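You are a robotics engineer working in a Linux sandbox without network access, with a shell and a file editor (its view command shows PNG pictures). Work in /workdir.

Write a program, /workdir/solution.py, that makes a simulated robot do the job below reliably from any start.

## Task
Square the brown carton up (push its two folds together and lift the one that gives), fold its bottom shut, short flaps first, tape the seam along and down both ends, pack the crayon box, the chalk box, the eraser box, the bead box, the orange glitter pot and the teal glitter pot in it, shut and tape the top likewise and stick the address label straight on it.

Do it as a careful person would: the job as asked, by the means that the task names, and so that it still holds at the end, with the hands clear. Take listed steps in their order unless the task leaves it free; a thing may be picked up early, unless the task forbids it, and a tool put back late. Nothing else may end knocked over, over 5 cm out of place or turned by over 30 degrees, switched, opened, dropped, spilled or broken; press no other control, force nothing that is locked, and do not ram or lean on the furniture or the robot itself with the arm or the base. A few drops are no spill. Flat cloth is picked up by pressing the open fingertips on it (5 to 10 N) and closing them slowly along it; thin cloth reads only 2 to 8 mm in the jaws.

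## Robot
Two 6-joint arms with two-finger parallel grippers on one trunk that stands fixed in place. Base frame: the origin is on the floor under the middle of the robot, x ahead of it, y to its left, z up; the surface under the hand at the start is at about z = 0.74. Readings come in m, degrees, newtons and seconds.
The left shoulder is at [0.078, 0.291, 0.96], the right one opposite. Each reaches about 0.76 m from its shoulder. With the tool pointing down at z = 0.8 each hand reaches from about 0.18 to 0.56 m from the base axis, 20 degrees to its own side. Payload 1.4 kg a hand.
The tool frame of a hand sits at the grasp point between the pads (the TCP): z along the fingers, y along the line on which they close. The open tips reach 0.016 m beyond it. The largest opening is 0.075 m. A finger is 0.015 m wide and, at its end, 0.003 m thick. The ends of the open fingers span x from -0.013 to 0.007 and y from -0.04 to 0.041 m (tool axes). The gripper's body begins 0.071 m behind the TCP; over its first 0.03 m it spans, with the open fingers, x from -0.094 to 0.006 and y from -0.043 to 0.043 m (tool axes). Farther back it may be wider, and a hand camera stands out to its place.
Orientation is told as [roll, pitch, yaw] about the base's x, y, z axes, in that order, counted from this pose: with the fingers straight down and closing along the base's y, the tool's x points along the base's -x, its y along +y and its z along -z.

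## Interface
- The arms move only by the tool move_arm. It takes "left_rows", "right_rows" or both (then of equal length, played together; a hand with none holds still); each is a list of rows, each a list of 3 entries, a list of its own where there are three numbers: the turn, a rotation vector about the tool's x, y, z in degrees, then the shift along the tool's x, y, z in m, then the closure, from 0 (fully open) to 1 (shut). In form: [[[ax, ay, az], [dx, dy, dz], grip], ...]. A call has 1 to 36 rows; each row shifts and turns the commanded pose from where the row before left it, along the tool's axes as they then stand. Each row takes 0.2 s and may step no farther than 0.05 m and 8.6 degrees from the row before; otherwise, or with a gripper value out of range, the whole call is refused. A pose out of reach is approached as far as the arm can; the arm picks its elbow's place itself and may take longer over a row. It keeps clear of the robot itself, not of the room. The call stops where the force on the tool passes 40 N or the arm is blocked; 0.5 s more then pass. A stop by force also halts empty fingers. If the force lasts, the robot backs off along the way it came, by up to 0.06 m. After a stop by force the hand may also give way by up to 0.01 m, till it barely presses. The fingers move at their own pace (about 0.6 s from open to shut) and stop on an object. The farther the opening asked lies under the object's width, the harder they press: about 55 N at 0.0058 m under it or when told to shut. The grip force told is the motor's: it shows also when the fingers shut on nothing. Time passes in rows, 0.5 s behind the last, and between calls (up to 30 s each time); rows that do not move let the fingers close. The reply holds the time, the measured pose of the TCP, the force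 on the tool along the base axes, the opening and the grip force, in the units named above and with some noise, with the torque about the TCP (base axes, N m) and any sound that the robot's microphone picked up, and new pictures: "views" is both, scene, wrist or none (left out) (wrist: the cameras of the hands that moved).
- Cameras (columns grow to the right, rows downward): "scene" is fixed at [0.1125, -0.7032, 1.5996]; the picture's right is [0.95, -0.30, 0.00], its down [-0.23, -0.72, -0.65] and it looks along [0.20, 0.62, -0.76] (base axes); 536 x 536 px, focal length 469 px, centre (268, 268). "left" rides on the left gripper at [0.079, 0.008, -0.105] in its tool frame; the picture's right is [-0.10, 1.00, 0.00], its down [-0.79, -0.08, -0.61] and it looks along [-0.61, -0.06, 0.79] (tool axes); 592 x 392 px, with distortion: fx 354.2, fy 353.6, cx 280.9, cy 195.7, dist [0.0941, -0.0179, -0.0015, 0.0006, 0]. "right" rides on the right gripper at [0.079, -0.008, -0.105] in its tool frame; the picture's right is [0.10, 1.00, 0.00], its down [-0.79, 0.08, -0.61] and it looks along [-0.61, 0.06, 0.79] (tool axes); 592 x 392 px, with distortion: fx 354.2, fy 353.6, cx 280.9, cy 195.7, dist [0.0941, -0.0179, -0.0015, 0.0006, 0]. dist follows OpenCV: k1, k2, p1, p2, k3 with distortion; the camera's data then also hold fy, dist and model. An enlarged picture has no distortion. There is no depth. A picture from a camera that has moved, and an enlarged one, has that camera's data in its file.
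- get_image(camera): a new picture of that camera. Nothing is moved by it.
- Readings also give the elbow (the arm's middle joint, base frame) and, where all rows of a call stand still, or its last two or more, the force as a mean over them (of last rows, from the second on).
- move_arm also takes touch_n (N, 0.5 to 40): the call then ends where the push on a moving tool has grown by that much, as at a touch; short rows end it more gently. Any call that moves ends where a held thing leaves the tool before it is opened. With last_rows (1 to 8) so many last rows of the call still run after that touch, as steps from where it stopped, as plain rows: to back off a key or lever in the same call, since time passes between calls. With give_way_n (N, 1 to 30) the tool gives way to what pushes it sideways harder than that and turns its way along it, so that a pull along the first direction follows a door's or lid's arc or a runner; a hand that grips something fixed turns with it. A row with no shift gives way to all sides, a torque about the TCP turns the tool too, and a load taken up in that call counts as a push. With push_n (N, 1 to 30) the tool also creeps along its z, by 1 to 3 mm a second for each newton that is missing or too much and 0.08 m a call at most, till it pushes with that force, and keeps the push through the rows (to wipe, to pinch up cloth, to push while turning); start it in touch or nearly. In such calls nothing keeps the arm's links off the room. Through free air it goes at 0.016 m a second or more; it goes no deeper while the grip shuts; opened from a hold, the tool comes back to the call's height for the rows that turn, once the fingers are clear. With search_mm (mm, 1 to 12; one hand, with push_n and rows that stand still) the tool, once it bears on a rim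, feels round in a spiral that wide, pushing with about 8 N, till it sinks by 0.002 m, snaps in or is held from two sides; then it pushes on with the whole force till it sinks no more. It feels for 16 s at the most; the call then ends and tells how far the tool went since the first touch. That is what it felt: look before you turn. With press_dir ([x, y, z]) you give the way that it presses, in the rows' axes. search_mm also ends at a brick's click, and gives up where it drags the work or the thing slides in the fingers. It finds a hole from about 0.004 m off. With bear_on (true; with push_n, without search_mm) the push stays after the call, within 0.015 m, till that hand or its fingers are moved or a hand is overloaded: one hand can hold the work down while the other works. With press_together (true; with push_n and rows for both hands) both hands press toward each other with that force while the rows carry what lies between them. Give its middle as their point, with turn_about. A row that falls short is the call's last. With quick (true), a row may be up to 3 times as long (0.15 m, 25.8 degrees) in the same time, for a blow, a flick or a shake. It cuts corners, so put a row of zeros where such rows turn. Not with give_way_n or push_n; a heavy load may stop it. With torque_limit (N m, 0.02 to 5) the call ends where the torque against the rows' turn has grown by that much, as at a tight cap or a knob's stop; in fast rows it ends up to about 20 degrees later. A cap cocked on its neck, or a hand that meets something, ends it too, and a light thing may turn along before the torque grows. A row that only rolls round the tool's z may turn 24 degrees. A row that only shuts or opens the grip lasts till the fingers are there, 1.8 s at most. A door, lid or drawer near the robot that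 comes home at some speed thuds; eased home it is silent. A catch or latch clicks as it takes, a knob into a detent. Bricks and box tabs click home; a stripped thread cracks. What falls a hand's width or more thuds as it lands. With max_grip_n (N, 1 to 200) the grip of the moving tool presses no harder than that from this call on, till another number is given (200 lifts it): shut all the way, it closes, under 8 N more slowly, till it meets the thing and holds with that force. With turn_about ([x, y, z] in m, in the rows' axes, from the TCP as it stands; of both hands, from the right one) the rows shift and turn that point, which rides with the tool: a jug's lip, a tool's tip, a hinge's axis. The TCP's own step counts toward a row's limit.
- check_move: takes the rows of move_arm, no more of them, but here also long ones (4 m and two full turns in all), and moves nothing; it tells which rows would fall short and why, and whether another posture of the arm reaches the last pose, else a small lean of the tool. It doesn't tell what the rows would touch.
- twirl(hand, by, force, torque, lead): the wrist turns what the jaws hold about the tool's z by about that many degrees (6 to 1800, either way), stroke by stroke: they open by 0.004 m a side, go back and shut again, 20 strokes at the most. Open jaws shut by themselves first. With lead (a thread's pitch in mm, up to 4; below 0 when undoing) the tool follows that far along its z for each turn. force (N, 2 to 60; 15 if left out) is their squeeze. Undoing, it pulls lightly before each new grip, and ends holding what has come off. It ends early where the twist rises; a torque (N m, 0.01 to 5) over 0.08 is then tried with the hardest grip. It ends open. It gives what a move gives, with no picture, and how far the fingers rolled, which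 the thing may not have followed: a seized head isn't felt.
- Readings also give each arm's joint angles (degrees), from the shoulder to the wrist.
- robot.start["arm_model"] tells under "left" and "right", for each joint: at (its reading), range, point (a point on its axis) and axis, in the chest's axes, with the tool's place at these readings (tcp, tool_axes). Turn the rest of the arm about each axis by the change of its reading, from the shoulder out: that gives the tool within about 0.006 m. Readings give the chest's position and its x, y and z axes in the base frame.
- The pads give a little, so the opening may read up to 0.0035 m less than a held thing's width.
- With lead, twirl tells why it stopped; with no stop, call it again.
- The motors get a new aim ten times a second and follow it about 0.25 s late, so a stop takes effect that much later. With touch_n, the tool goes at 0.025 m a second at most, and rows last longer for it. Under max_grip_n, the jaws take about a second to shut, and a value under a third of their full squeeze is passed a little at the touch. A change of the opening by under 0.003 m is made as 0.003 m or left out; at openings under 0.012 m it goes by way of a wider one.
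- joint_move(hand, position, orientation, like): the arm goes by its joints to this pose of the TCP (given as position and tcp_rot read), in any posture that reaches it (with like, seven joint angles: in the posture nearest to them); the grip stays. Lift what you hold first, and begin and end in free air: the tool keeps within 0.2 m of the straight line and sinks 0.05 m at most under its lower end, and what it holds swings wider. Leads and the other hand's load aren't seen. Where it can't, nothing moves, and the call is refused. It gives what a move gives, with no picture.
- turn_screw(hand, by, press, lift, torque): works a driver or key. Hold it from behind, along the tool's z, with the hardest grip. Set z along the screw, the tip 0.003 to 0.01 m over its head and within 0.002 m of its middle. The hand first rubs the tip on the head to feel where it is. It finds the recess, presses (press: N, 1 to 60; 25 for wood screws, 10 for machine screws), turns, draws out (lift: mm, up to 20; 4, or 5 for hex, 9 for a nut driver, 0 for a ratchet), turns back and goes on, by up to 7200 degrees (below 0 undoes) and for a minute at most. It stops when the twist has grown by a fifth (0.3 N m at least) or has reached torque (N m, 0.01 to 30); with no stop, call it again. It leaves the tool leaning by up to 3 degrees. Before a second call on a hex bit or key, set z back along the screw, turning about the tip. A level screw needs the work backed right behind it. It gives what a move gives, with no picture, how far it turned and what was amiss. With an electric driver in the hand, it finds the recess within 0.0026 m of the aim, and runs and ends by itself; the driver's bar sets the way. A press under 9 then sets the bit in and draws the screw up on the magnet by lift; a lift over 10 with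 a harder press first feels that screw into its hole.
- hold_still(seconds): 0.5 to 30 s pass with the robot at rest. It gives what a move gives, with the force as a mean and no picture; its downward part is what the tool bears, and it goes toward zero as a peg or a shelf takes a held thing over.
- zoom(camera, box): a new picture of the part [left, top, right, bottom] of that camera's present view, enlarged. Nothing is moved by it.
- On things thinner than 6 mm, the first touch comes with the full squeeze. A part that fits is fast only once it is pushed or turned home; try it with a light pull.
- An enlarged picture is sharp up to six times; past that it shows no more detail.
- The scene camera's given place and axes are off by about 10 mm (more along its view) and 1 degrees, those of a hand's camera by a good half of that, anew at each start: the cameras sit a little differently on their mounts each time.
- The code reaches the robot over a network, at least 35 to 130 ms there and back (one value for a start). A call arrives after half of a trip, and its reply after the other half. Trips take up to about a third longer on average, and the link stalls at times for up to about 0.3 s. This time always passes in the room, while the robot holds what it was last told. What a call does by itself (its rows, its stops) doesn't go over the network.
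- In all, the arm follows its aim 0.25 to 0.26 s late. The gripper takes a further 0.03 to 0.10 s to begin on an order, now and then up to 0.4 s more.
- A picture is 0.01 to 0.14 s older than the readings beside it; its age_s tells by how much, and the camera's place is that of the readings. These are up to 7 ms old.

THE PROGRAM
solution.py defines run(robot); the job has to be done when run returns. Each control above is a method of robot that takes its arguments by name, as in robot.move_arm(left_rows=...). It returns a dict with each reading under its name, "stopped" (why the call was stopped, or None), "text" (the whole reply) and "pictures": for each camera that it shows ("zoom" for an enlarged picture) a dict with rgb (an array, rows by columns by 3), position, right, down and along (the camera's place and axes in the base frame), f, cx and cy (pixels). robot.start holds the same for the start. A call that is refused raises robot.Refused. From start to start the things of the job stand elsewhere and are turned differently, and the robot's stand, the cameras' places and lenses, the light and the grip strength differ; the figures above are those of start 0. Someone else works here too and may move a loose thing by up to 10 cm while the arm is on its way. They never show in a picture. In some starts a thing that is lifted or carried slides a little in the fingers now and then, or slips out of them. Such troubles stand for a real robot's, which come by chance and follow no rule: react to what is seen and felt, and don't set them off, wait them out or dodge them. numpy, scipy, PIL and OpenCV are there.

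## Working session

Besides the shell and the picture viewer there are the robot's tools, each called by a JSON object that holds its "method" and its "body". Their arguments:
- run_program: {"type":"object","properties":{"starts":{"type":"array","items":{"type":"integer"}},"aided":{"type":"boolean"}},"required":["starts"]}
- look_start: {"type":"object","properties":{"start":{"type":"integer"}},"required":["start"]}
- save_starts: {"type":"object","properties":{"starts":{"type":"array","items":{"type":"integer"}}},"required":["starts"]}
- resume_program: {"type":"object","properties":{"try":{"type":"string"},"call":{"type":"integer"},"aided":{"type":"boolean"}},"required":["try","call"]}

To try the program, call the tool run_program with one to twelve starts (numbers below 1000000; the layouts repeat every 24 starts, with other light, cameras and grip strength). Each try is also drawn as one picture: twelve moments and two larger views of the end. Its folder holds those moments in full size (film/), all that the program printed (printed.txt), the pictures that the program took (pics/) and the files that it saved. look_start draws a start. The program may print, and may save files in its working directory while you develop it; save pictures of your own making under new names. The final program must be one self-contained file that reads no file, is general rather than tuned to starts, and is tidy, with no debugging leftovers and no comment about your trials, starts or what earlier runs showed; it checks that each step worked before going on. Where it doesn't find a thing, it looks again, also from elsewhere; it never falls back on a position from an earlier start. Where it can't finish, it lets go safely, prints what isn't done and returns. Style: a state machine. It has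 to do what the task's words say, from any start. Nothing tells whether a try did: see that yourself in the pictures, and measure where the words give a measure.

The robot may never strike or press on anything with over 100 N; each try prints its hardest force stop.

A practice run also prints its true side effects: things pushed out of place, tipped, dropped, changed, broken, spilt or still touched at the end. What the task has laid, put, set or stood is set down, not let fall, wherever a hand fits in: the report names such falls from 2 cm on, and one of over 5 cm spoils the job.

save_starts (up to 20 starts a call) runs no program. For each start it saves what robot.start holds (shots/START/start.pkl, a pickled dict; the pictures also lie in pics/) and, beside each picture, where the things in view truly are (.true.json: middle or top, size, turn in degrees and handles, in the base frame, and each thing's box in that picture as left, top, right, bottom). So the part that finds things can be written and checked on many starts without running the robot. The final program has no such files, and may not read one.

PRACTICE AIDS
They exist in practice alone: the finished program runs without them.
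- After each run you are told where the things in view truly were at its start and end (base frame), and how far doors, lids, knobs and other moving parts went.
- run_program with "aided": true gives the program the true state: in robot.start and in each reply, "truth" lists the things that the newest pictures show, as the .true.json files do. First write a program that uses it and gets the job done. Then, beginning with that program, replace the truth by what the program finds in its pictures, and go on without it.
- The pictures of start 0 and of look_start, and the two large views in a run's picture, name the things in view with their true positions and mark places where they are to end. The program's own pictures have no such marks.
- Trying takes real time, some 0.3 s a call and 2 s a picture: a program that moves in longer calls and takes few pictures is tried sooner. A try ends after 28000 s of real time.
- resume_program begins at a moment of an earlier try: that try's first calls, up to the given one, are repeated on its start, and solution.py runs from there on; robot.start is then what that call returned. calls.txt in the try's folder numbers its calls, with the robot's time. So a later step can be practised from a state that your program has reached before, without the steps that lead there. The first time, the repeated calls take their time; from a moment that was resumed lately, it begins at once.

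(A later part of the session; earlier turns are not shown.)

```bash
cd /workdir && python3 dev/strip.py tmp/clean.py; wc tmp/clean.py; cat src/h_job.py
```

```text
LEFT 1461 the jaws (parts -1 to 0 of the way); only then do they shut."""
3339 lines; longest 149
  3338  20130 163966 tmp/clean.py


# ---------------------------------------------------------------- laying out the work

def work_spot(card, on_table):
    """The carton as it is to stand: in easy reach, well on the table and clear of the card."""
    def cost(carton):
        return abs(carton.pose.p[0] - .47) + 10 * (max(.11 - on_table(carton.pose.p), 0) + max(.04 - gap(carton.hull, [card]), 0))

    return min((standing(x, -.05 - .5 * max(x - .47, 0), -37) for x in np.arange(.43, .531, .005)), key=cost)


def work_zones(carton, beside=.14):
    """What must be free round the carton, for the hands and for the gun."""
    ground = level(*carton.pose.p[:2], TABLE, carton.pose.yaw)
    return [block(ground, (-.2, -.14, 0), (.15, beside, .06)), block(ground, (-.2, -.04, 0), (.22, .04, .06))]


def squaring_room(body, flat, work):
    squaring = Squaring(body, flat)
    return min(squaring.room, StandingUp(body, "left", LEFT, squaring.lying(60), work._replace(corner=60)).room)


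def squaring_spot(body, flat, work):
    """The place nearest to the flat carton where it can be squared and stood up."""
    places = [level(x, y, TABLE, yaw) for x in (.43, .45, .47, .49) for y in (0, .04, .08, .12) for yaw in (-100, -90, -80)]
    places = [place for place in places if gap(moved(FLAT, place), [body.things["card"]]) > .015]
    places.sort(key=lambda place: norm(place.p - flat.p) + .002 * abs(wrap(place.yaw - flat.yaw)))
    rooms = []
    for place in [flat] + places:
        rooms.append(squaring_room(body, place, work))
        if rooms[-1] > (8 if place is flat else 11):
            break
    log("  squaring rooms", ints(rooms))
    return ([flat] + places)[int(np.argmax(rooms))]


# ---------------------------------------------------------------- the job

ANY_CARD = block(BASE, (.6, -.45, .7), (1.2, .4, 1.04))
SQUARE, LABEL_ON, GUN_BACK = "square the carton up", "stick the label on", "put the tape gun back"
SHUT_END = {end: f"fold the {end} shut and tape it" for end in ("bottom", "top")}
PACK = {name: f"pack the {name}" for name in GOODS}


class Job:
    """The state machine. Each state does one step, checks it and names the next state.

    After trouble the hands let go and draw back, and the state begins again with a new look."""

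    TRIES = {"make_room": 16, "place_flat": 14, "square": 8, "stand_up": 10, "true_up": 6, "crease": 8, "centre": 12, "turn": 10, "pack": 12,
             "label": 10}
    AFTER_TROUBLE = {"square": "stand_up", "true_up": "stand_up", "fold": "review", "tape": "review", "check_tape": "review",
                     "lean": "review", "pack": "centre"}

    def __init__(self, robot):
        self.body = Body(robot)
        self.eyes = Eyes(self.body)
        self.state, self.visits = "find_carton", Counter()
        self.todo = [SQUARE, SHUT_END["bottom"], *PACK.values(), SHUT_END["top"], LABEL_ON]
        self.flat = self.flat_goal = self.outcomes = self.carton = self.work = None
        self.gun_home = self.gun_rest = self.gun_grip = self.in_hand = self.labelling = None

    def step(self):
        self.visits[self.state] += 1
        if self.visits[self.state] > self.TRIES.get(self.state, 5):
            print(f"{self.state}: giving up")
            self.state = "return_gun" if GUN_BACK in self.todo and self.state != "return_gun" else None
            return
        try:
            self.state = getattr(self, self.state)()
        except Exception as trouble:
            print(f"{self.state}: {trouble}"); log("TROUBLE", self.state, trouble, where(trouble))
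            self.state = self.AFTER_TROUBLE.get(self.state, self.state)
            self.recover()

    def recover(self):
        for _ in range(3):
            try:
                return self.let_go()
            except Exception as trouble:
                print(f"letting go: {trouble}"); log("TROUBLE", "let_go", trouble, where(trouble))

    def let_go(self):
        """Put down what is held, stop pressing, and draw the hands back."""
        body = self.body
        if "gun" not in body.things and body.right.held is not None and body.right.width > .014:
            self.lay_gun(self.gun_rest)
        if body.left.held is not None and body.left.width > .02:
            self.put_aside()
        for hand, arm in body.arms.items():
            arm.carry()
            body.move(**{hand: [FREE] + [closure(arm.width + .02)] * 3 * arm.pinching}, max_grip_n=200)
        for hand in HANDS:
            body.leave(hand)
        body.park(*HANDS)

    def done(self, step):
        if step in self.todo:
            self.todo.remove(step)
            self.visits.clear()

    @property
    def end(self):
        """The end of the carton that is being shut."""
        return "bottom" if SHUT_END["bottom"] in self.todo else "top"

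    def see_carton(self, *guesses, **doubt):
        guesses, doubt["board"] = guesses or [self.carton], LABELLED_BOARD if self.labelling else BOARD
        carton = self.eyes.carton(guesses, **doubt) or self.eyes.carton(guesses, **{**doubt, "spread": .05, "turn": 20})
        if carton is None:
            raise Trouble("the carton is not as expected")
        self.carton = carton
        return carton

    # -------------------------------------------------------------- getting ready

    def find_carton(self):
        body = self.body
        body.move(left=0.0, right=0.0)
        body.things["card"] = ANY_CARD
        self.flat = self.eyes.flat()
        self.eyes.seek("card")
        return "calibrate"

    def calibrate(self):
        body, sightings = self.body, {}
        for hand, arm in body.arms.items():
            sightings[hand] = []
            for pose in calibration_poses(body, hand, self.flat, 11):
                body.travel(hand, pose)
                body.wait(.5)
                camera = body.picture(hand)
                edges = aligned_on_flat(camera, self.flat)
                if edges is not None:
                    sightings[hand].append(Sighting(arm.q - WIND_UP * arm.strain, camera, edges))
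            body.park(hand)
        before, self.flat = self.flat, self.eyes.flat(self.flat)
        camera = body.look(self.flat.p, .28)
        edges = aligned_on_flat(camera, self.flat)
        if not near(before, self.flat, .005, 1.5) or edges is None or min(map(len, sightings.values())) < 6:
            return "calibrate"
        self.flat, misfits = calibrate(body, self.flat, sightings, [Sighting(None, camera, edges)]); log("calibrated", {h: len(s) for h, s in sightings.items()}, np.round(misfits, 1), self.flat.p, self.flat.yaw)
        return "survey"

    def survey(self):
        body, eyes = self.body, self.eyes
        body.table = TABLE_MIDDLE
        missing = eyes.seek("card", "gun", "feeder", *GOODS)
        if missing:
            raise Trouble("not to be seen: " + ", ".join(missing))
        self.work = work_spot(body.things["card"], eyes.on_table)
        self.flat = eyes.flat(self.flat)
        self.flat_goal = squaring_spot(body, self.flat, self.work); log("  work", self.work.pose.p, "flat", self.flat.p, round(self.flat.yaw), "->", self.flat_goal.p, round(self.flat_goal.yaw))
        return "shift_gun"

    def zones(self, beside=.14):
        """What must be kept free for the steps to come."""
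        zones = work_zones(self.work, beside)
        if SQUARE in self.todo:
            zones += [moved(FLAT, frame) for frame in sliding_way(self.flat, self.flat_goal, FLAT, self.body.things["card"])]
            zones.append(block(self.flat_goal, (-.265, -.09, 0), (.225, .11, .06)))
        return zones

    def take_gun(self, wanted=None):
        """Take the gun up, in the wanted grip if it lies well for that; give the grip."""
        body, eyes = self.body, self.eyes
        for _ in range(4):
            gun = eyes.places["gun"] if "gun" in body.things else eyes.find("gun")
            grip = grip_for(body, gun, wanted)
            over_gun(body, gun, grip)
            if eyes.confirm("gun", "right"):
                self.gun_rest = self.gun_rest or eyes.places["gun"]
                if take_gun(body, eyes.places["gun"], grip):
                    return grip
                body.right.carry()
                eyes.find("gun")
        raise Trouble("the tape gun could not be taken")

    def rest_gun(self, held, wanted):
        self.gun_rest = gun_rest(self.body, held, wanted, self.zones() + self.body.hulls(), self.eyes.on_table)
        self.lay_gun(self.gun_rest)

    def fetch_gun(self, wanted):
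        """Take the gun up in this grip. If it lies badly for that, lay it better first."""
        for _ in range(3):
            grip = self.take_gun(wanted)
            if grip is wanted:
                return
            self.rest_gun(grip, wanted)
        raise Trouble("the tape gun cannot be taken as it must")

    def lay_gun(self, place):
        lay_gun(self.body, place)
        self.eyes.note("gun", place)
        if not self.eyes.confirm("gun", "right"):
            raise Trouble("the tape gun does not lie where it was put")

    def shift_gun(self):
        """Lay the gun out of the way, and turned so that it can be taken for taping."""
        grip = self.take_gun()
        if self.gun_home is None:
            self.gun_home, self.gun_grip = self.eyes.places["gun"], grip
            self.todo.append(GUN_BACK)
        self.rest_gun(grip, REVERSED)
        self.body.park("right")
        return "make_room"

    def take(self, name, to_pack):
        """Look at one of the goods closely and take it up; tell whether the jaws hold it."""
        body, eyes = self.body, self.eyes
        body.travel("left", body.lookout("left", eyes.places[name].p, .2), 0)
        if not eyes.confirm(name, "left"):
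            return False
        place = eyes.places[name]
        grip, room = best_grip(body, name, place, to_pack)
        if room < 4:
            if not to_pack:
                eyes.note(name, draw_in(body, name, place))
            return False
        over_good(body, name, place, grip)
        if eyes.gone(name, "left"):
            return False
        self.in_hand = name
        if not pick(body, name, place, grip):
            raise Trouble(f"the {name} is not held")
        return True

    def put_aside(self):
        body, good = self.body, GOODS[self.in_hand]
        spots = grid((.27, .18), (.6, .56), .02, TABLE).reshape(-1, 3)
        gaps = np.min([distance_to(zone, spots) for zone in self.zones(.17)] + [self.eyes.on_table(spots)], 0)
        place = set_aside(body, self.in_hand, spots[gaps > good.size[0] / 2 + .025, :2])
        self.eyes.note(self.in_hand, place)

    def make_room(self):
        """Move the goods that lie in the way of the work."""
        for name in GOODS:
            if name not in self.body.things:
                self.eyes.find(name)
            if gap(self.body.things[name], self.zones(.17)) < .008:
                if self.take(name, False):
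                    self.put_aside()
                return "make_room"
        self.body.park("left")
        return "place_flat"

    # -------------------------------------------------------------- opening the carton

    def place_flat(self):
        body = self.body
        self.flat = self.eyes.flat(self.flat)
        if near(self.flat, self.flat_goal, .01, 4) or squaring_room(body, self.flat, self.work) > 8:
            return "square"
        way = sliding_way(self.flat, self.flat_goal, FLAT, body.things["card"])
        self.flat = slide(body, way, FLAT, FLAT_PRESSES)
        body.things["carton"] = moved(FLAT, self.flat)
        body.park(*HANDS)
        return "place_flat"

    def square(self):
        body = self.body
        squaring = Squaring(body, self.flat)
        width, force = ((.012, 18), (.015, 21), (.009, 21))[(self.visits["square"] - 1) % 3]
        self.outcomes = [squaring.lying(60), squaring.lying(35, -.16), squaring.lying(4, -.18)]
        squaring.reach(width)
        if not near(self.eyes.flat(self.flat), self.flat, .006, 2) or not squaring.pop(force):
            return "place_flat"
        body.things["carton"] = self.outcomes[0]
        squaring.open(); dbg("opened")
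        return "stand_up"

    def stand_up(self):
        body = self.body
        body.park("right")
        tube = self.see_carton(*self.outcomes, spread=.025, shear=14)
        if not 15 < tube.corner < 165:
            return "place_flat"
        if tube.pose.R[2, 2] < .5:
            self.carton = self.work._replace(corner=tube.corner)
            self.outcomes = [self.carton, tube, *toppled(self.carton)]
            max((StandingUp(body, hand, LEFT, tube, self.carton) for hand in HANDS), key=lambda plan: min(plan.room, 3)).stand()
        return "true_up"

    def true_up(self):
        """Bring the tube to its spot and square it, with the far flap leaned in as a brace."""
        carton = self.see_carton(spread=.02, turn=10, shear=12)
        lean_far_flap(self.body, carton, truing_shapes(carton, self.work)); dbg("trued")
        self.carton = self.work.folded([FAR], 25)
        self.body.park("left")
        return "crease"

    def crease(self):
        body, carton = self.body, self.see_carton(shear=10, bend=(6, 15, 6, 6))
        if carton.upper[FAR] < 10 or abs(carton.corner - 90) > 16 or not near(carton.pose, self.work.pose, .03, 10):
            return "true_up"
        if carton.upper[FAR] > 42 and abs(carton.corner - 90) < 9:
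            self.done(SQUARE)
            return "centre"
        crease_far_flap(body, carton); dbg("creased")
        self.carton = body.things["carton"] = carton.folded([FAR], 60)._replace(corner=90.0)
        body.park("right")
        return "crease"

    # -------------------------------------------------------------- shutting and taping an end

    def fold(self):
        folding = Folding(self.body, self.eyes, self.carton._replace(corner=90.0))
        if self.carton.upper[LEFT] < 30:
            folding.short_flaps()
        folding.left_flap()
        self.carton = folding.right_flap()
        return "tape"

    def see_flaps(self):
        """See from all sides how the upper flaps stand; tell whether they are shut."""
        self.carton = self.carton._replace(upper=(70.0, 70.0, 25.0, 45.0))
        carton = self.see_carton(views=3, spread=.025, turn=10, shear=4, bend=(25,) * 4)
        if min(carton.upper[RIGHT:]) > 78:
            self.carton = carton._replace(upper=SHUT)
        return self.carton.upper == SHUT

    def review(self):
        return "check_tape" if self.see_flaps() else "centre"

    def tape(self):
        body = self.body
        if not body.left.force.any():
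            self.carton = hold_shut(body, self.eyes, self.carton)
        self.fetch_gun(REVERSED)
        carton = self.see_carton(spread=.008, turn=3, bend=(0, 0, 15, 15))
        if min(carton.upper) < 78:
            raise Trouble("the flaps are not shut")
        carton = self.carton = carton._replace(upper=SHUT)
        taping = Taping(body, carton)
        taping.begin(); dbg("begun")
        taping.hold_down(carton); dbg("held")
        taping.finish(); dbg("cut")
        self.lay_gun(self.gun_rest)
        body.move(left=[FREE, body.left.aimed.shifted(.04 * Z)])
        body.park(*HANDS)
        return "check_tape"

    def check_tape(self):
        if self.eyes.tape_missing(self.see_carton(bend=(0,) * 4)):
            self.see_flaps()
            return "centre"
        end = self.end
        self.done(SHUT_END[end])
        return "turn" if end == "bottom" else "label"

    def turn(self):
        """Tip the carton from its open flaps onto its end, and from there stand it on its bottom."""
        body = self.body
        carton = self.carton = self.eyes.posture(self.carton)
        if carton.pose.R[2, 2] < .5:
            self.carton = standing(*self.work.pose.p[:2], self.work.pose.yaw, lower=SHUT)
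            StandingUp(body, "right", FAR, carton, self.carton).stand()
        elif carton.lower == SHUT:
            if not near(carton.pose, self.work.pose, .01, 3.5):
                self.slide_carton(self.work.pose)
            return "centre"
        elif near(carton.pose, self.work.pose, .03, 12):
            self.carton = postures(carton)[1]
            tip_over(body, carton)
        else:
            self.slide_carton(self.work.pose)
        body.park(*HANDS)
        return "turn"

    def slide_carton(self, goal):
        """Slide the carton toward a place, or turn it on the spot if it is mainly turned from it."""
        body, carton = self.body, self.carton
        turn = wrap(goal.yaw - carton.pose.yaw)
        turning = norm((goal.p - carton.pose.p)[:2]) < min(.018, .003 * abs(turn))
        goal = level(*(carton.pose if turning else goal).p[:2], carton.pose.p[2], goal.yaw)
        shape = moved(carton.hull, carton.pose.inverse())
        way = sliding_way(carton.pose, goal, shape, body.things["card"])
        pose = slide(body, way, shape, couples(np.sign(turn)) if turning else CARTON_CLAMPS)
        self.carton = body.things["carton"] = carton._replace(pose=pose)
        self.see_carton(bend=(6 * (carton.upper != SHUT),) * 4)

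    def centre(self):
        if not near(self.carton.pose, self.work.pose, .018, 5.5):
            self.slide_carton(self.work.pose)
            return "centre"
        if self.end == "top" and set(PACK.values()) & set(self.todo):
            return "pack"
        if self.carton.upper == SHUT:
            return "tape"
        return "lean" if self.carton.upper[FAR] < 10 else "fold"

    def pack(self):
        body, eyes = self.body, self.eyes
        body.park("right")
        name = next(name for name, step in PACK.items() if step in self.todo)
        if name not in body.things and eyes.seek(name):
            if not eyes.in_carton(name, self.carton):
                raise Trouble(f"the {name} is not to be seen")
            self.done(PACK[name])
            return "centre"
        to_pack = best_grip(body, name, eyes.places[name], True)[1] > 6
        if not self.take(name, to_pack):
            return "pack"
        if not to_pack:
            self.put_aside()
            return "pack"
        put_in(body, self.carton, name)
        if eyes.in_carton(name, self.carton) or eyes.seek(name):
            self.done(PACK[name])
        self.see_carton(spread=.006, turn=3); inside_view(self)
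        return "centre"

    def lean(self):
        self.body.park("left")
        lean_far_flap(self.body, self.carton)
        self.carton = self.carton.folded([FAR], 25)
        self.body.park("right")
        self.see_carton(bend=(6, 15, 6, 6))
        return "centre"

    # -------------------------------------------------------------- the label, and clearing up

    def label(self):
        body, eyes = self.body, self.eyes
        if self.labelling and self.labelling.taken:
            return "stick_label"
        self.see_carton(bend=(0,) * 4)
        body.travel("right", body.lookout("right", eyes.places["feeder"].shifted(.075 * Z).p, .25))
        if not eyes.confirm("feeder", "right"):
            return "label"
        elsewhere = labelling_spots(body.surroundings, eyes.on_table) if self.visits["label"] < 6 else []
        labelling = Labelling(body, eyes.places["feeder"].shifted(.075 * Z), self.carton, elsewhere)
        if labelling.carton is not self.carton:
            self.slide_carton(labelling.carton.pose)
            body.park("left")
            return "label"
        self.labelling = labelling
        labelling.take(); label_view(self, self.labelling, "taken")
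        return "stick_label"

    def stick_label(self):
        labelling = self.labelling
        if not labelling.taken:
            return "smooth_label"
        labelling.bring(); label_view(self, labelling, "laid")
        for _ in range(3):
            laid = self.eyes.label(labelling.place, LAYING[2])
            if laid is None:
                self.labelling = None
                return "label"
            if laid.contrast < 1.3 or near(laid.found, labelling.place, .02, 4) or not labelling.correct(laid.found):
                break
        labelling.stick()
        return "smooth_label"

    def see_label(self):
        """The label on the lid, and whether it lies straight and in its place."""
        before = self.labelling.carton.pose
        place = self.see_carton(bend=(0,) * 4).pose @ before.inverse() @ self.labelling.place
        label = self.eyes.label(place)
        if label is None:
            raise Trouble("the label is not on the lid")
        return label.found, near(label.found, place, .03, 10)

    def smooth_label(self):
        label, _ = self.see_label()
        smooth(self.body, self.carton, label)
        self.body.park(*HANDS)
        _, straight = self.see_label(); label_view(self, self.labelling, "smoothed")
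        if straight:
            self.done(LABEL_ON)
        return "return_gun"

    def return_gun(self):
        body, carton = self.body, self.see_carton(bend=(0,) * 4)

        def in_the_way(shift):
            hull, spare = Block(carton.hull.pose.shifted(shift), carton.hull.half), 12 * shift.any()
            free, beside = (grip_rooms(body, [self.gun_home], [self.gun_grip], obstacles)[0] for obstacles in ([], [hull]))
            return 1000 * gun_room(self.gun_home, [hull]) < 13 + spare or beside < min(6 + spare, free - 1)

        shift = next(y * Y for y in np.arange(0, .3, .01) if y > .28 or not in_the_way(y * Y))
        if shift.any():
            self.slide_carton(carton.pose.shifted(shift))
            return "return_gun"
        self.fetch_gun(self.gun_grip)
        self.lay_gun(self.gun_home)
        body.park(*HANDS)
        self.done(GUN_BACK)
        return None


def run(robot):
    job = Job(robot)
    while job.state:
        job.step()
    print("Not done: " + "; ".join(job.todo) if job.todo else "The carton is packed, taped and labelled.")
```

```bash
cd /workdir && cat dev/devlib.py; cat dev/s.sh; python3 -m pyflakes tmp/clean.py 2>&1 | head
```

```text
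# ======== development harness
import base64, pickle, time, traceback, zlib, inspect
np.set_printoptions(precision=3, suppress=True, linewidth=220)
LOG = open('log.txt', 'w')
TROUBLES = []
def log(*a):
    if a and isinstance(a[0], str) and a[0] == 'TROUBLE':
        TROUBLES.append(a); arms('trouble'); snap('trouble', None if 'carton' in SPY.job.body.things else vec(.45, 0, .8), .35)
    print(*a, file=LOG, flush=True)
def where(e):
    return '@' + '>'.join('%s:%d' % (f.name, f.lineno) for f in traceback.extract_tb(e.__traceback__)[1:]) if isinstance(e, Trouble) else traceback.format_exc()
RESUME = None
class Spy:
    def __init__(self, robot, calls=0):
        self._r = robot; self.start = robot.start; self.Refused = robot.Refused; self.calls = calls; self.truth = {}; self.clock = robot.start.get('clock', 0); self.job = None; self.verbose = False; self.last = robot.start
        self.note(robot.start)
    def note(self, r):
        self.clock = r.get('clock', self.clock)
        for t in r.get('truth') or []:
            self.truth[t['name']] = dict(t, call=self.calls)
        if 'left_position' in r: self.last = r
    def __getattr__(self, name):
        f = getattr(self._r, name)
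        def call(**k):
            r = f(**k); self.calls += 1; self.note(r)
            extra = [l for l in r['text'].split('\n') if name not in ('zoom', 'get_image') and not l.startswith(('left_', 'right_', 'chest', 'clock', 'left joints allow', 'right joints allow', 'truth', 'stops so far'))]
            if r['stopped'] or extra: log('  #%d t%.0f %s !!' % (self.calls, self.clock, name), r['stopped'] or '', ' ; '.join(extra)[:300])
            return r
        return call
SPY = None
def arms(tag='', hands=HANDS):
    b = SPY.job.body
    log('#%d t%.0f %s' % (SPY.calls, SPY.clock, tag), ' | '.join('%s %s e%s r%s f%s w%.0f F%.0f L%s' % (h[0], ints(1000 * b.arms[h].tip), ints(1000 * (b.arms[h].tip - b.arms[h].aimed @ TIP)), ints(rotvec(b.arms[h].pose.R @ b.arms[h].aimed.R.T)), ints(b.arms[h].felt), 1000*b.arms[h].width, norm(SPY.last[h+'_wrist_force']), ints(10*b.arms[h].lead[1:4])) for h in hands))
def ints(v):
    return '(' + ','.join('%d' % round(x) for x in v) + ')'
def carton_truth():
    s = ''; T = SPY.truth
    for n, t in sorted(T.items(), key=lambda kv: kv[0].split()[::-1]):
        if n.startswith('brown carton') and 'now' in t and t['call'] >= SPY.calls - 1:
            w = n.split()[2:]; k = w[1][0]
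            if k == 'w' or abs(t['now']) > 4: s += ' %s%s:%.0f' % (dict(back='K', front='F', left='L', right='R')[w[0]], k, t['now'])
    b = T.get('brown carton inside')
    return s + (' in %s %s' % (ints(1000 * vec(*b['top'])), b.get('yaw')) if b and b['call'] >= SPY.calls - 1 else '')
def keep(c, tag='', parts=(), points=()):
    im = np.clip(c.rgb, 0, 255).astype(np.uint8)[..., ::-1].copy()
    for part in parts: cv2.polylines(im, [cv2.convexHull(np.rint(16 * np.clip(c.project(part), -2000, 3000)).astype(np.int32))], True, (255, 0, 255), 1, cv2.LINE_AA, 4)
    cv2.imwrite('s%04d_%s.jpg' % (SPY.calls, str(tag).replace(' ', '_')), im, [1, 88])
def dump(cam, tag, **more):
    d = dict(rgb=cv2.imencode('.jpg', np.clip(cam.rgb, 0, 255).astype(np.uint8), [1, 96])[1], p=cam.pose.p, R=cam.pose.R, f=cam.f, c=cam.c, dist=cam.dist, call=SPY.calls, truth=SPY.truth,
             q={h: (a.q, a.errors, a.width) for h, a in SPY.job.body.arms.items()}, **{k: pack(v) for k, v in more.items()})
    pickle.dump(d, open('d%04d_%s.pkl' % (SPY.calls, str(tag).replace(' ', '_')), 'wb'))
def true_place(name):
    t = SPY.truth.get({'gun': 'red tape gun', 'feeder': 'address label', 'card': 'leaflet'}.get(name, name))
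    if not t or 'yaw' not in t: return None, ''
    P = level(*t['centre'][:2], TABLE, t['yaw'] + (90 if name in ('feeder', 'card') else 0))
    return (P @ level(-.0965, 0, 0, 0) if name == 'card' else P), ('' if t['call'] >= SPY.calls - 2 else ' old') + (' tilt %s' % t['tilt'] if t.get('tilt', 0) > 5 and name != 'card' else '')
def seen(name, fit, cameras, guess=None, doubt=None):
    if name == 'flat':
        return log('   #%d flat' % SPY.calls, ints(1000 * fit.p[:2]), round(fit.yaw, 1))
    q = 'o%.2f c%.2f s%.2f' % fit[1:]; F = fit.found
    if name == 'carton':
        log('   #%d carton' % SPY.calls, *(() if F is None else (ints(1000 * F.pose.p), round(F.pose.yaw), 'th%.0f' % F.corner, ints(F.upper))), q, '|', carton_truth())
        for k, c in enumerate(cameras): keep(c, SPY.job.state + str(k), [] if F is None else panel_corners(F)); dump(c, SPY.job.state + str(k), guess=guess, doubt={a: b for a, b in doubt.items() if a != 'board'}, found=F)
        return
    if name == 'label':
        for c in cameras: keep(c, 'label_fit', [] if F is None else [brick((*-LABEL / 2, 0), (*LABEL / 2, 0), F)]); dump(c, 'label_fit', place=guess, found=F)
        return log('   #%d label' % SPY.calls, *(() if F is None else (ints(1000 * guess.local(F.p)), round(wrap(F.yaw - guess.yaw), 1))), q)
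    T, note = true_place(name); e = ''
    if T is not None and F is not None: e = 'err %s %d%s' % (ints(1000 * (F.p - T.p)[:2]), 0 if 'pot' in name else round(wrap(F.yaw - T.yaw, 180 if name in GOODS else 360)), note)
    log('   #%d %s' % (SPY.calls, name), *(() if F is None else (ints(1000 * F.p[:2]), round(F.yaw))), q, e)
    if SPY.job.state not in ('survey', 'find_carton') or name == 'card':
        for k, c in enumerate(cameras):
            keep(c, '%s%d' % (name, k), [] if F is None else [p for l in layers_at(LOOKS[name], F) for p in l]); dump(c, '%s%d' % (name, k), found=F)
def snap(tag='', at=None, size=.26):
    job = SPY.job; C = job.body.things.get('carton')
    c = job.body.look(C.pose.p + .03 * Z if at is None else at, size); log('   #%d %s' % (SPY.calls, tag), true_pose(), carton_truth()); keep(c, tag); return c
def true_pose():
    F = true_frame(None)
    return '' if F is None else 'T%s %d%s' % (ints(1000 * F.p), round(wrap(heading(F.R[:, 1]) - 90, 180)), '' if abs(F.R[2, 2]) > .998 else ' tilt%d' % round(np.degrees(np.arccos(abs(F.R[2, 2])))))
SNAPS = False
def dbg(t):
    if not SNAPS: return arms(t)
    b = SPY.job.body; C = b.things.get('carton'); c = b.look(C.pose.p + .03 * Z, .26); keep(c, t); F = true_frame(None)
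    if F is not None and abs(F.R[2, 2]) > .9: G = level(*F.p, wrap(heading(F.R[:, 1]) - 90 + 38, 180) - 38)
    else: G = BASE
    log('#%d %s' % (SPY.calls, t), ' | '.join('%s %s e%s r%.0f f%s w%.0f' % (h[0], ints(1000 * G.local(a.tip)), ints(1000 * (a.tip - a.aimed @ TIP) @ G.R), norm(rotvec(a.pose.R @ a.aimed.R.T)), ints(a.felt @ G.R), 1000 * a.width) for h, a in b.arms.items() if norm(a.aimed.p - b.parks[h].p) > .03), true_pose(), carton_truth())
def fitlog(tag, guess, **doubt):
    c = SPY.job.body.look(guess.pose.p + .03 * Z, .26); f = locate_carton([c], guess, **{**dict(spread=.015, turn=8, shear=10, bend=(8, 15, 8, 8)), **doubt}); F = f.found
    log('   #%d %s' % (SPY.calls, tag), ints(1000 * F.pose.p), round(F.pose.yaw), 'th%.0f' % F.corner, ints(F.upper), 'o%.2f c%.2f s%.2f' % f[1:], '|', carton_truth()); keep(c, tag, panel_corners(F)); return F
def tape_views(job, C):
    body = job.body; dump(body.look(C.pose.p + .04 * Z, .15), 'tape_top', carton=C)
    for h, x in (('left', -1), ('right', 1)):
        c = body.view(h, C.pose @ vec(x * .11, 0, .02), .22, C.pose.R @ vec(x, 0, .5)); keep(c, 'tape_' + h); dump(c, 'tape_' + h, carton=C); body.park(h)
def inside_view(job):
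    C = job.carton
    for n in GOODS:
        t = SPY.truth.get(n)
        if t and PACK[n] not in job.todo and t['call'] >= SPY.calls - 1: log('      ', n, ints(1000 * C.pose.local(t['centre'])), round(wrap(t['yaw'] - C.pose.yaw, 180)), t.get('tilt'))
    if not set(PACK.values()) & set(job.todo):
        c = job.body.view('left', C.pose.p, .3); keep(c, 'inside'); dump(c, 'inside', carton=C)
def label_view(job, A, tag):
    F = A.label if tag == 'taken' else A.place if tag == 'laid' else label_place(job.carton)
    c = job.body.look(F.p, .15); keep(c, 'label_' + tag); dump(c, 'label_' + tag, place=F, hold=A.hold); t = SPY.truth.get('address label')
    if t and t['call'] == SPY.calls: log('    label', tag, ints(1000 * F.local(vec(*t['centre']))), 'yaw %.1f' % wrap(t['yaw'] + 90 - F.yaw, 180), 'tilt', t['tilt'])
def pack(o):
    if isinstance(o, tuple) and hasattr(o, '_fields'): return ('__nt__', type(o).__name__, [pack(v) for v in o])
    if isinstance(o, dict): return {k: pack(v) for k, v in o.items()}
    if isinstance(o, list): return [pack(v) for v in o]
    if isinstance(o, tuple): return ('__t__', [pack(v) for v in o])
    if hasattr(o, '__dict__') and type(o).__name__ in globals(): return ('__o__', type(o).__name__, pack({k: v for k, v in o.__dict__.items() if k not in ('robot', 'left', 'right') and not (k == 'body' and type(o).__name__ != 'Job')}))
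    return o
def checkpoint():
    job = SPY.job; job.body.scene.rgb = np.zeros(job.body.scene.rgb.shape, np.uint8)
    open('ck_%04d_%s.pkl' % (SPY.calls, job.state), 'wb').write(zlib.compress(pickle.dumps((SPY.calls, pack(job), SPY.truth))))
    log('== %s #%d t%.0f wall %.0f' % (job.state, SPY.calls, SPY.clock, time.time() - T0))
def unpack_state(o):
    if isinstance(o, dict): return {k: unpack_state(v) for k, v in o.items()}
    if isinstance(o, list): return [unpack_state(v) for v in o]
    if isinstance(o, tuple):
        if o[0] == '__nt__': return globals()[o[1]](*unpack_state(o[2]))
        if o[0] == '__t__': return tuple(unpack_state(o[1]))
        x = object.__new__(globals()[o[1]]); x.__dict__.update(unpack_state(o[2])); return x
    return o
def begin(robot):
    global SPY, T0
    T0 = time.time()
    if RESUME:
        import os; clock = robot.start.get('clock')
        if clock is None: log('no clock', os.getcwd(), list(robot.start), robot.start['text'][:200]); m = re.search(r'clock: ([\d.]+)', robot.start['text']); clock = float(m.group(1)) if m else 0
        calls, packed, truth = pickle.loads(zlib.decompress(base64.b64decode(RESUME[min(RESUME, key=lambda t: abs(t - clock))])))
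        SPY = Spy(robot, calls); job = unpack_state(packed); body = job.eyes.body = job.body; body.robot = SPY; body.heard = ''; SPY.truth = {**truth, **SPY.truth}
        body.left, body.right = body.arms['left'], body.arms['right']; job.visits = Counter(job.visits)
        for a in body.arms.values(): a.astray = getattr(a, 'astray', False)
        if not hasattr(body, 'parks'): body.parks = {h: body.parking(h) for h in HANDS}
        if not hasattr(job, 'labelling'): job.labelling = None
        if job.labelling: job.labelling.body = body
        for n, pl in job.eyes.places.items():
            if n == 'feeder': body.things[n] = outline_of(n, pl)
        if 'left_position' in robot.start: body.read(robot.start)
    else:
        SPY = Spy(robot); job = Job(SPY)
    SPY.job = job
    return job
def drive(job, until=(), troubles=2):
    n0 = len(TROUBLES)
    seq = Counter()
    while job.state and job.state not in until and len(TROUBLES) - n0 <= troubles:
        key = (job.state, len(job.todo)); seq[key] += 1
        if seq[key] > dict(make_room=9, place_flat=6, turn=7, pack=8, crease=6, centre=7, stand_up=6, label=7).get(job.state, 4): print('loop', key); break
        checkpoint(); job.step()
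    checkpoint()
def run(robot):
    job = begin(robot)
    try:
        experiment(job, job.body)
    except Exception:
        log(traceback.format_exc()); print('failed:', traceback.format_exc()[-120:])
    log('end #%d t%.0f wall %.0f' % (SPY.calls, SPY.clock, time.time() - T0), job.todo); print('state', job.state, 'todo', len(job.todo))
def true_frame(guess):
    """The carton's true frame (z toward the bottom flaps) from the newest picture's truth."""
    T = {n[13:]: t for n, t in SPY.truth.items() if n.startswith('brown carton') and t['call'] == SPY.calls and 'centre' in t}
    walls = {'front': (-SHORT / 2 * Y, Y, .0465), 'back': (SHORT / 2 * Y, -Y, .0465), 'left': (-LONG / 2 * X, X, .0425), 'right': (LONG / 2 * X, -X, .0425)}
    a, b = [], []
    for n, t in T.items():
        w = n.split() or ['front', 'wall']; c, inw, h = walls[w[0]]
        if w[1] != 'wall': c = c + (-1 if w[1] == 'top' else 1) * Z * (h + .0375 * cos(t['now'])) + inw * .0375 * sin(t['now'])
        a.append(c); b.append(t['centre'])
    if len(a) < 3: return None
    a, b = np.array(a), np.array(b); R, _ = Rotation.align_vectors(b - b.mean(0), a - a.mean(0)); R = R.as_matrix()
    return Pose(b.mean(0) - R @ a.mean(0), R)
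#!/bin/bash
# dev/s.sh RUNNUMBER : states and troubles of all starts of a run
cd /workdir/runs; for d in $1_*; do echo "--- $d: $(grep '^== ' $d/log.txt | awk '{printf "%s%s ", $2, $3}' | sed 's/find_carton#0 calibrate#12 //')"; grep -h "TROUBLE\|^end\|Error\|tape seen" $d/log.txt | sed 's/(the readings are from//' | cut -c1-200; grep -h '!!' $d/log.txt | grep -v "heard: rip\|heard: snap" | cut -c1-130; done
python3.13: No module named pyflakes
```

```bash
cd /workdir && bash dev/b.sh dev/y1.py && echo built
```

```text
built
```

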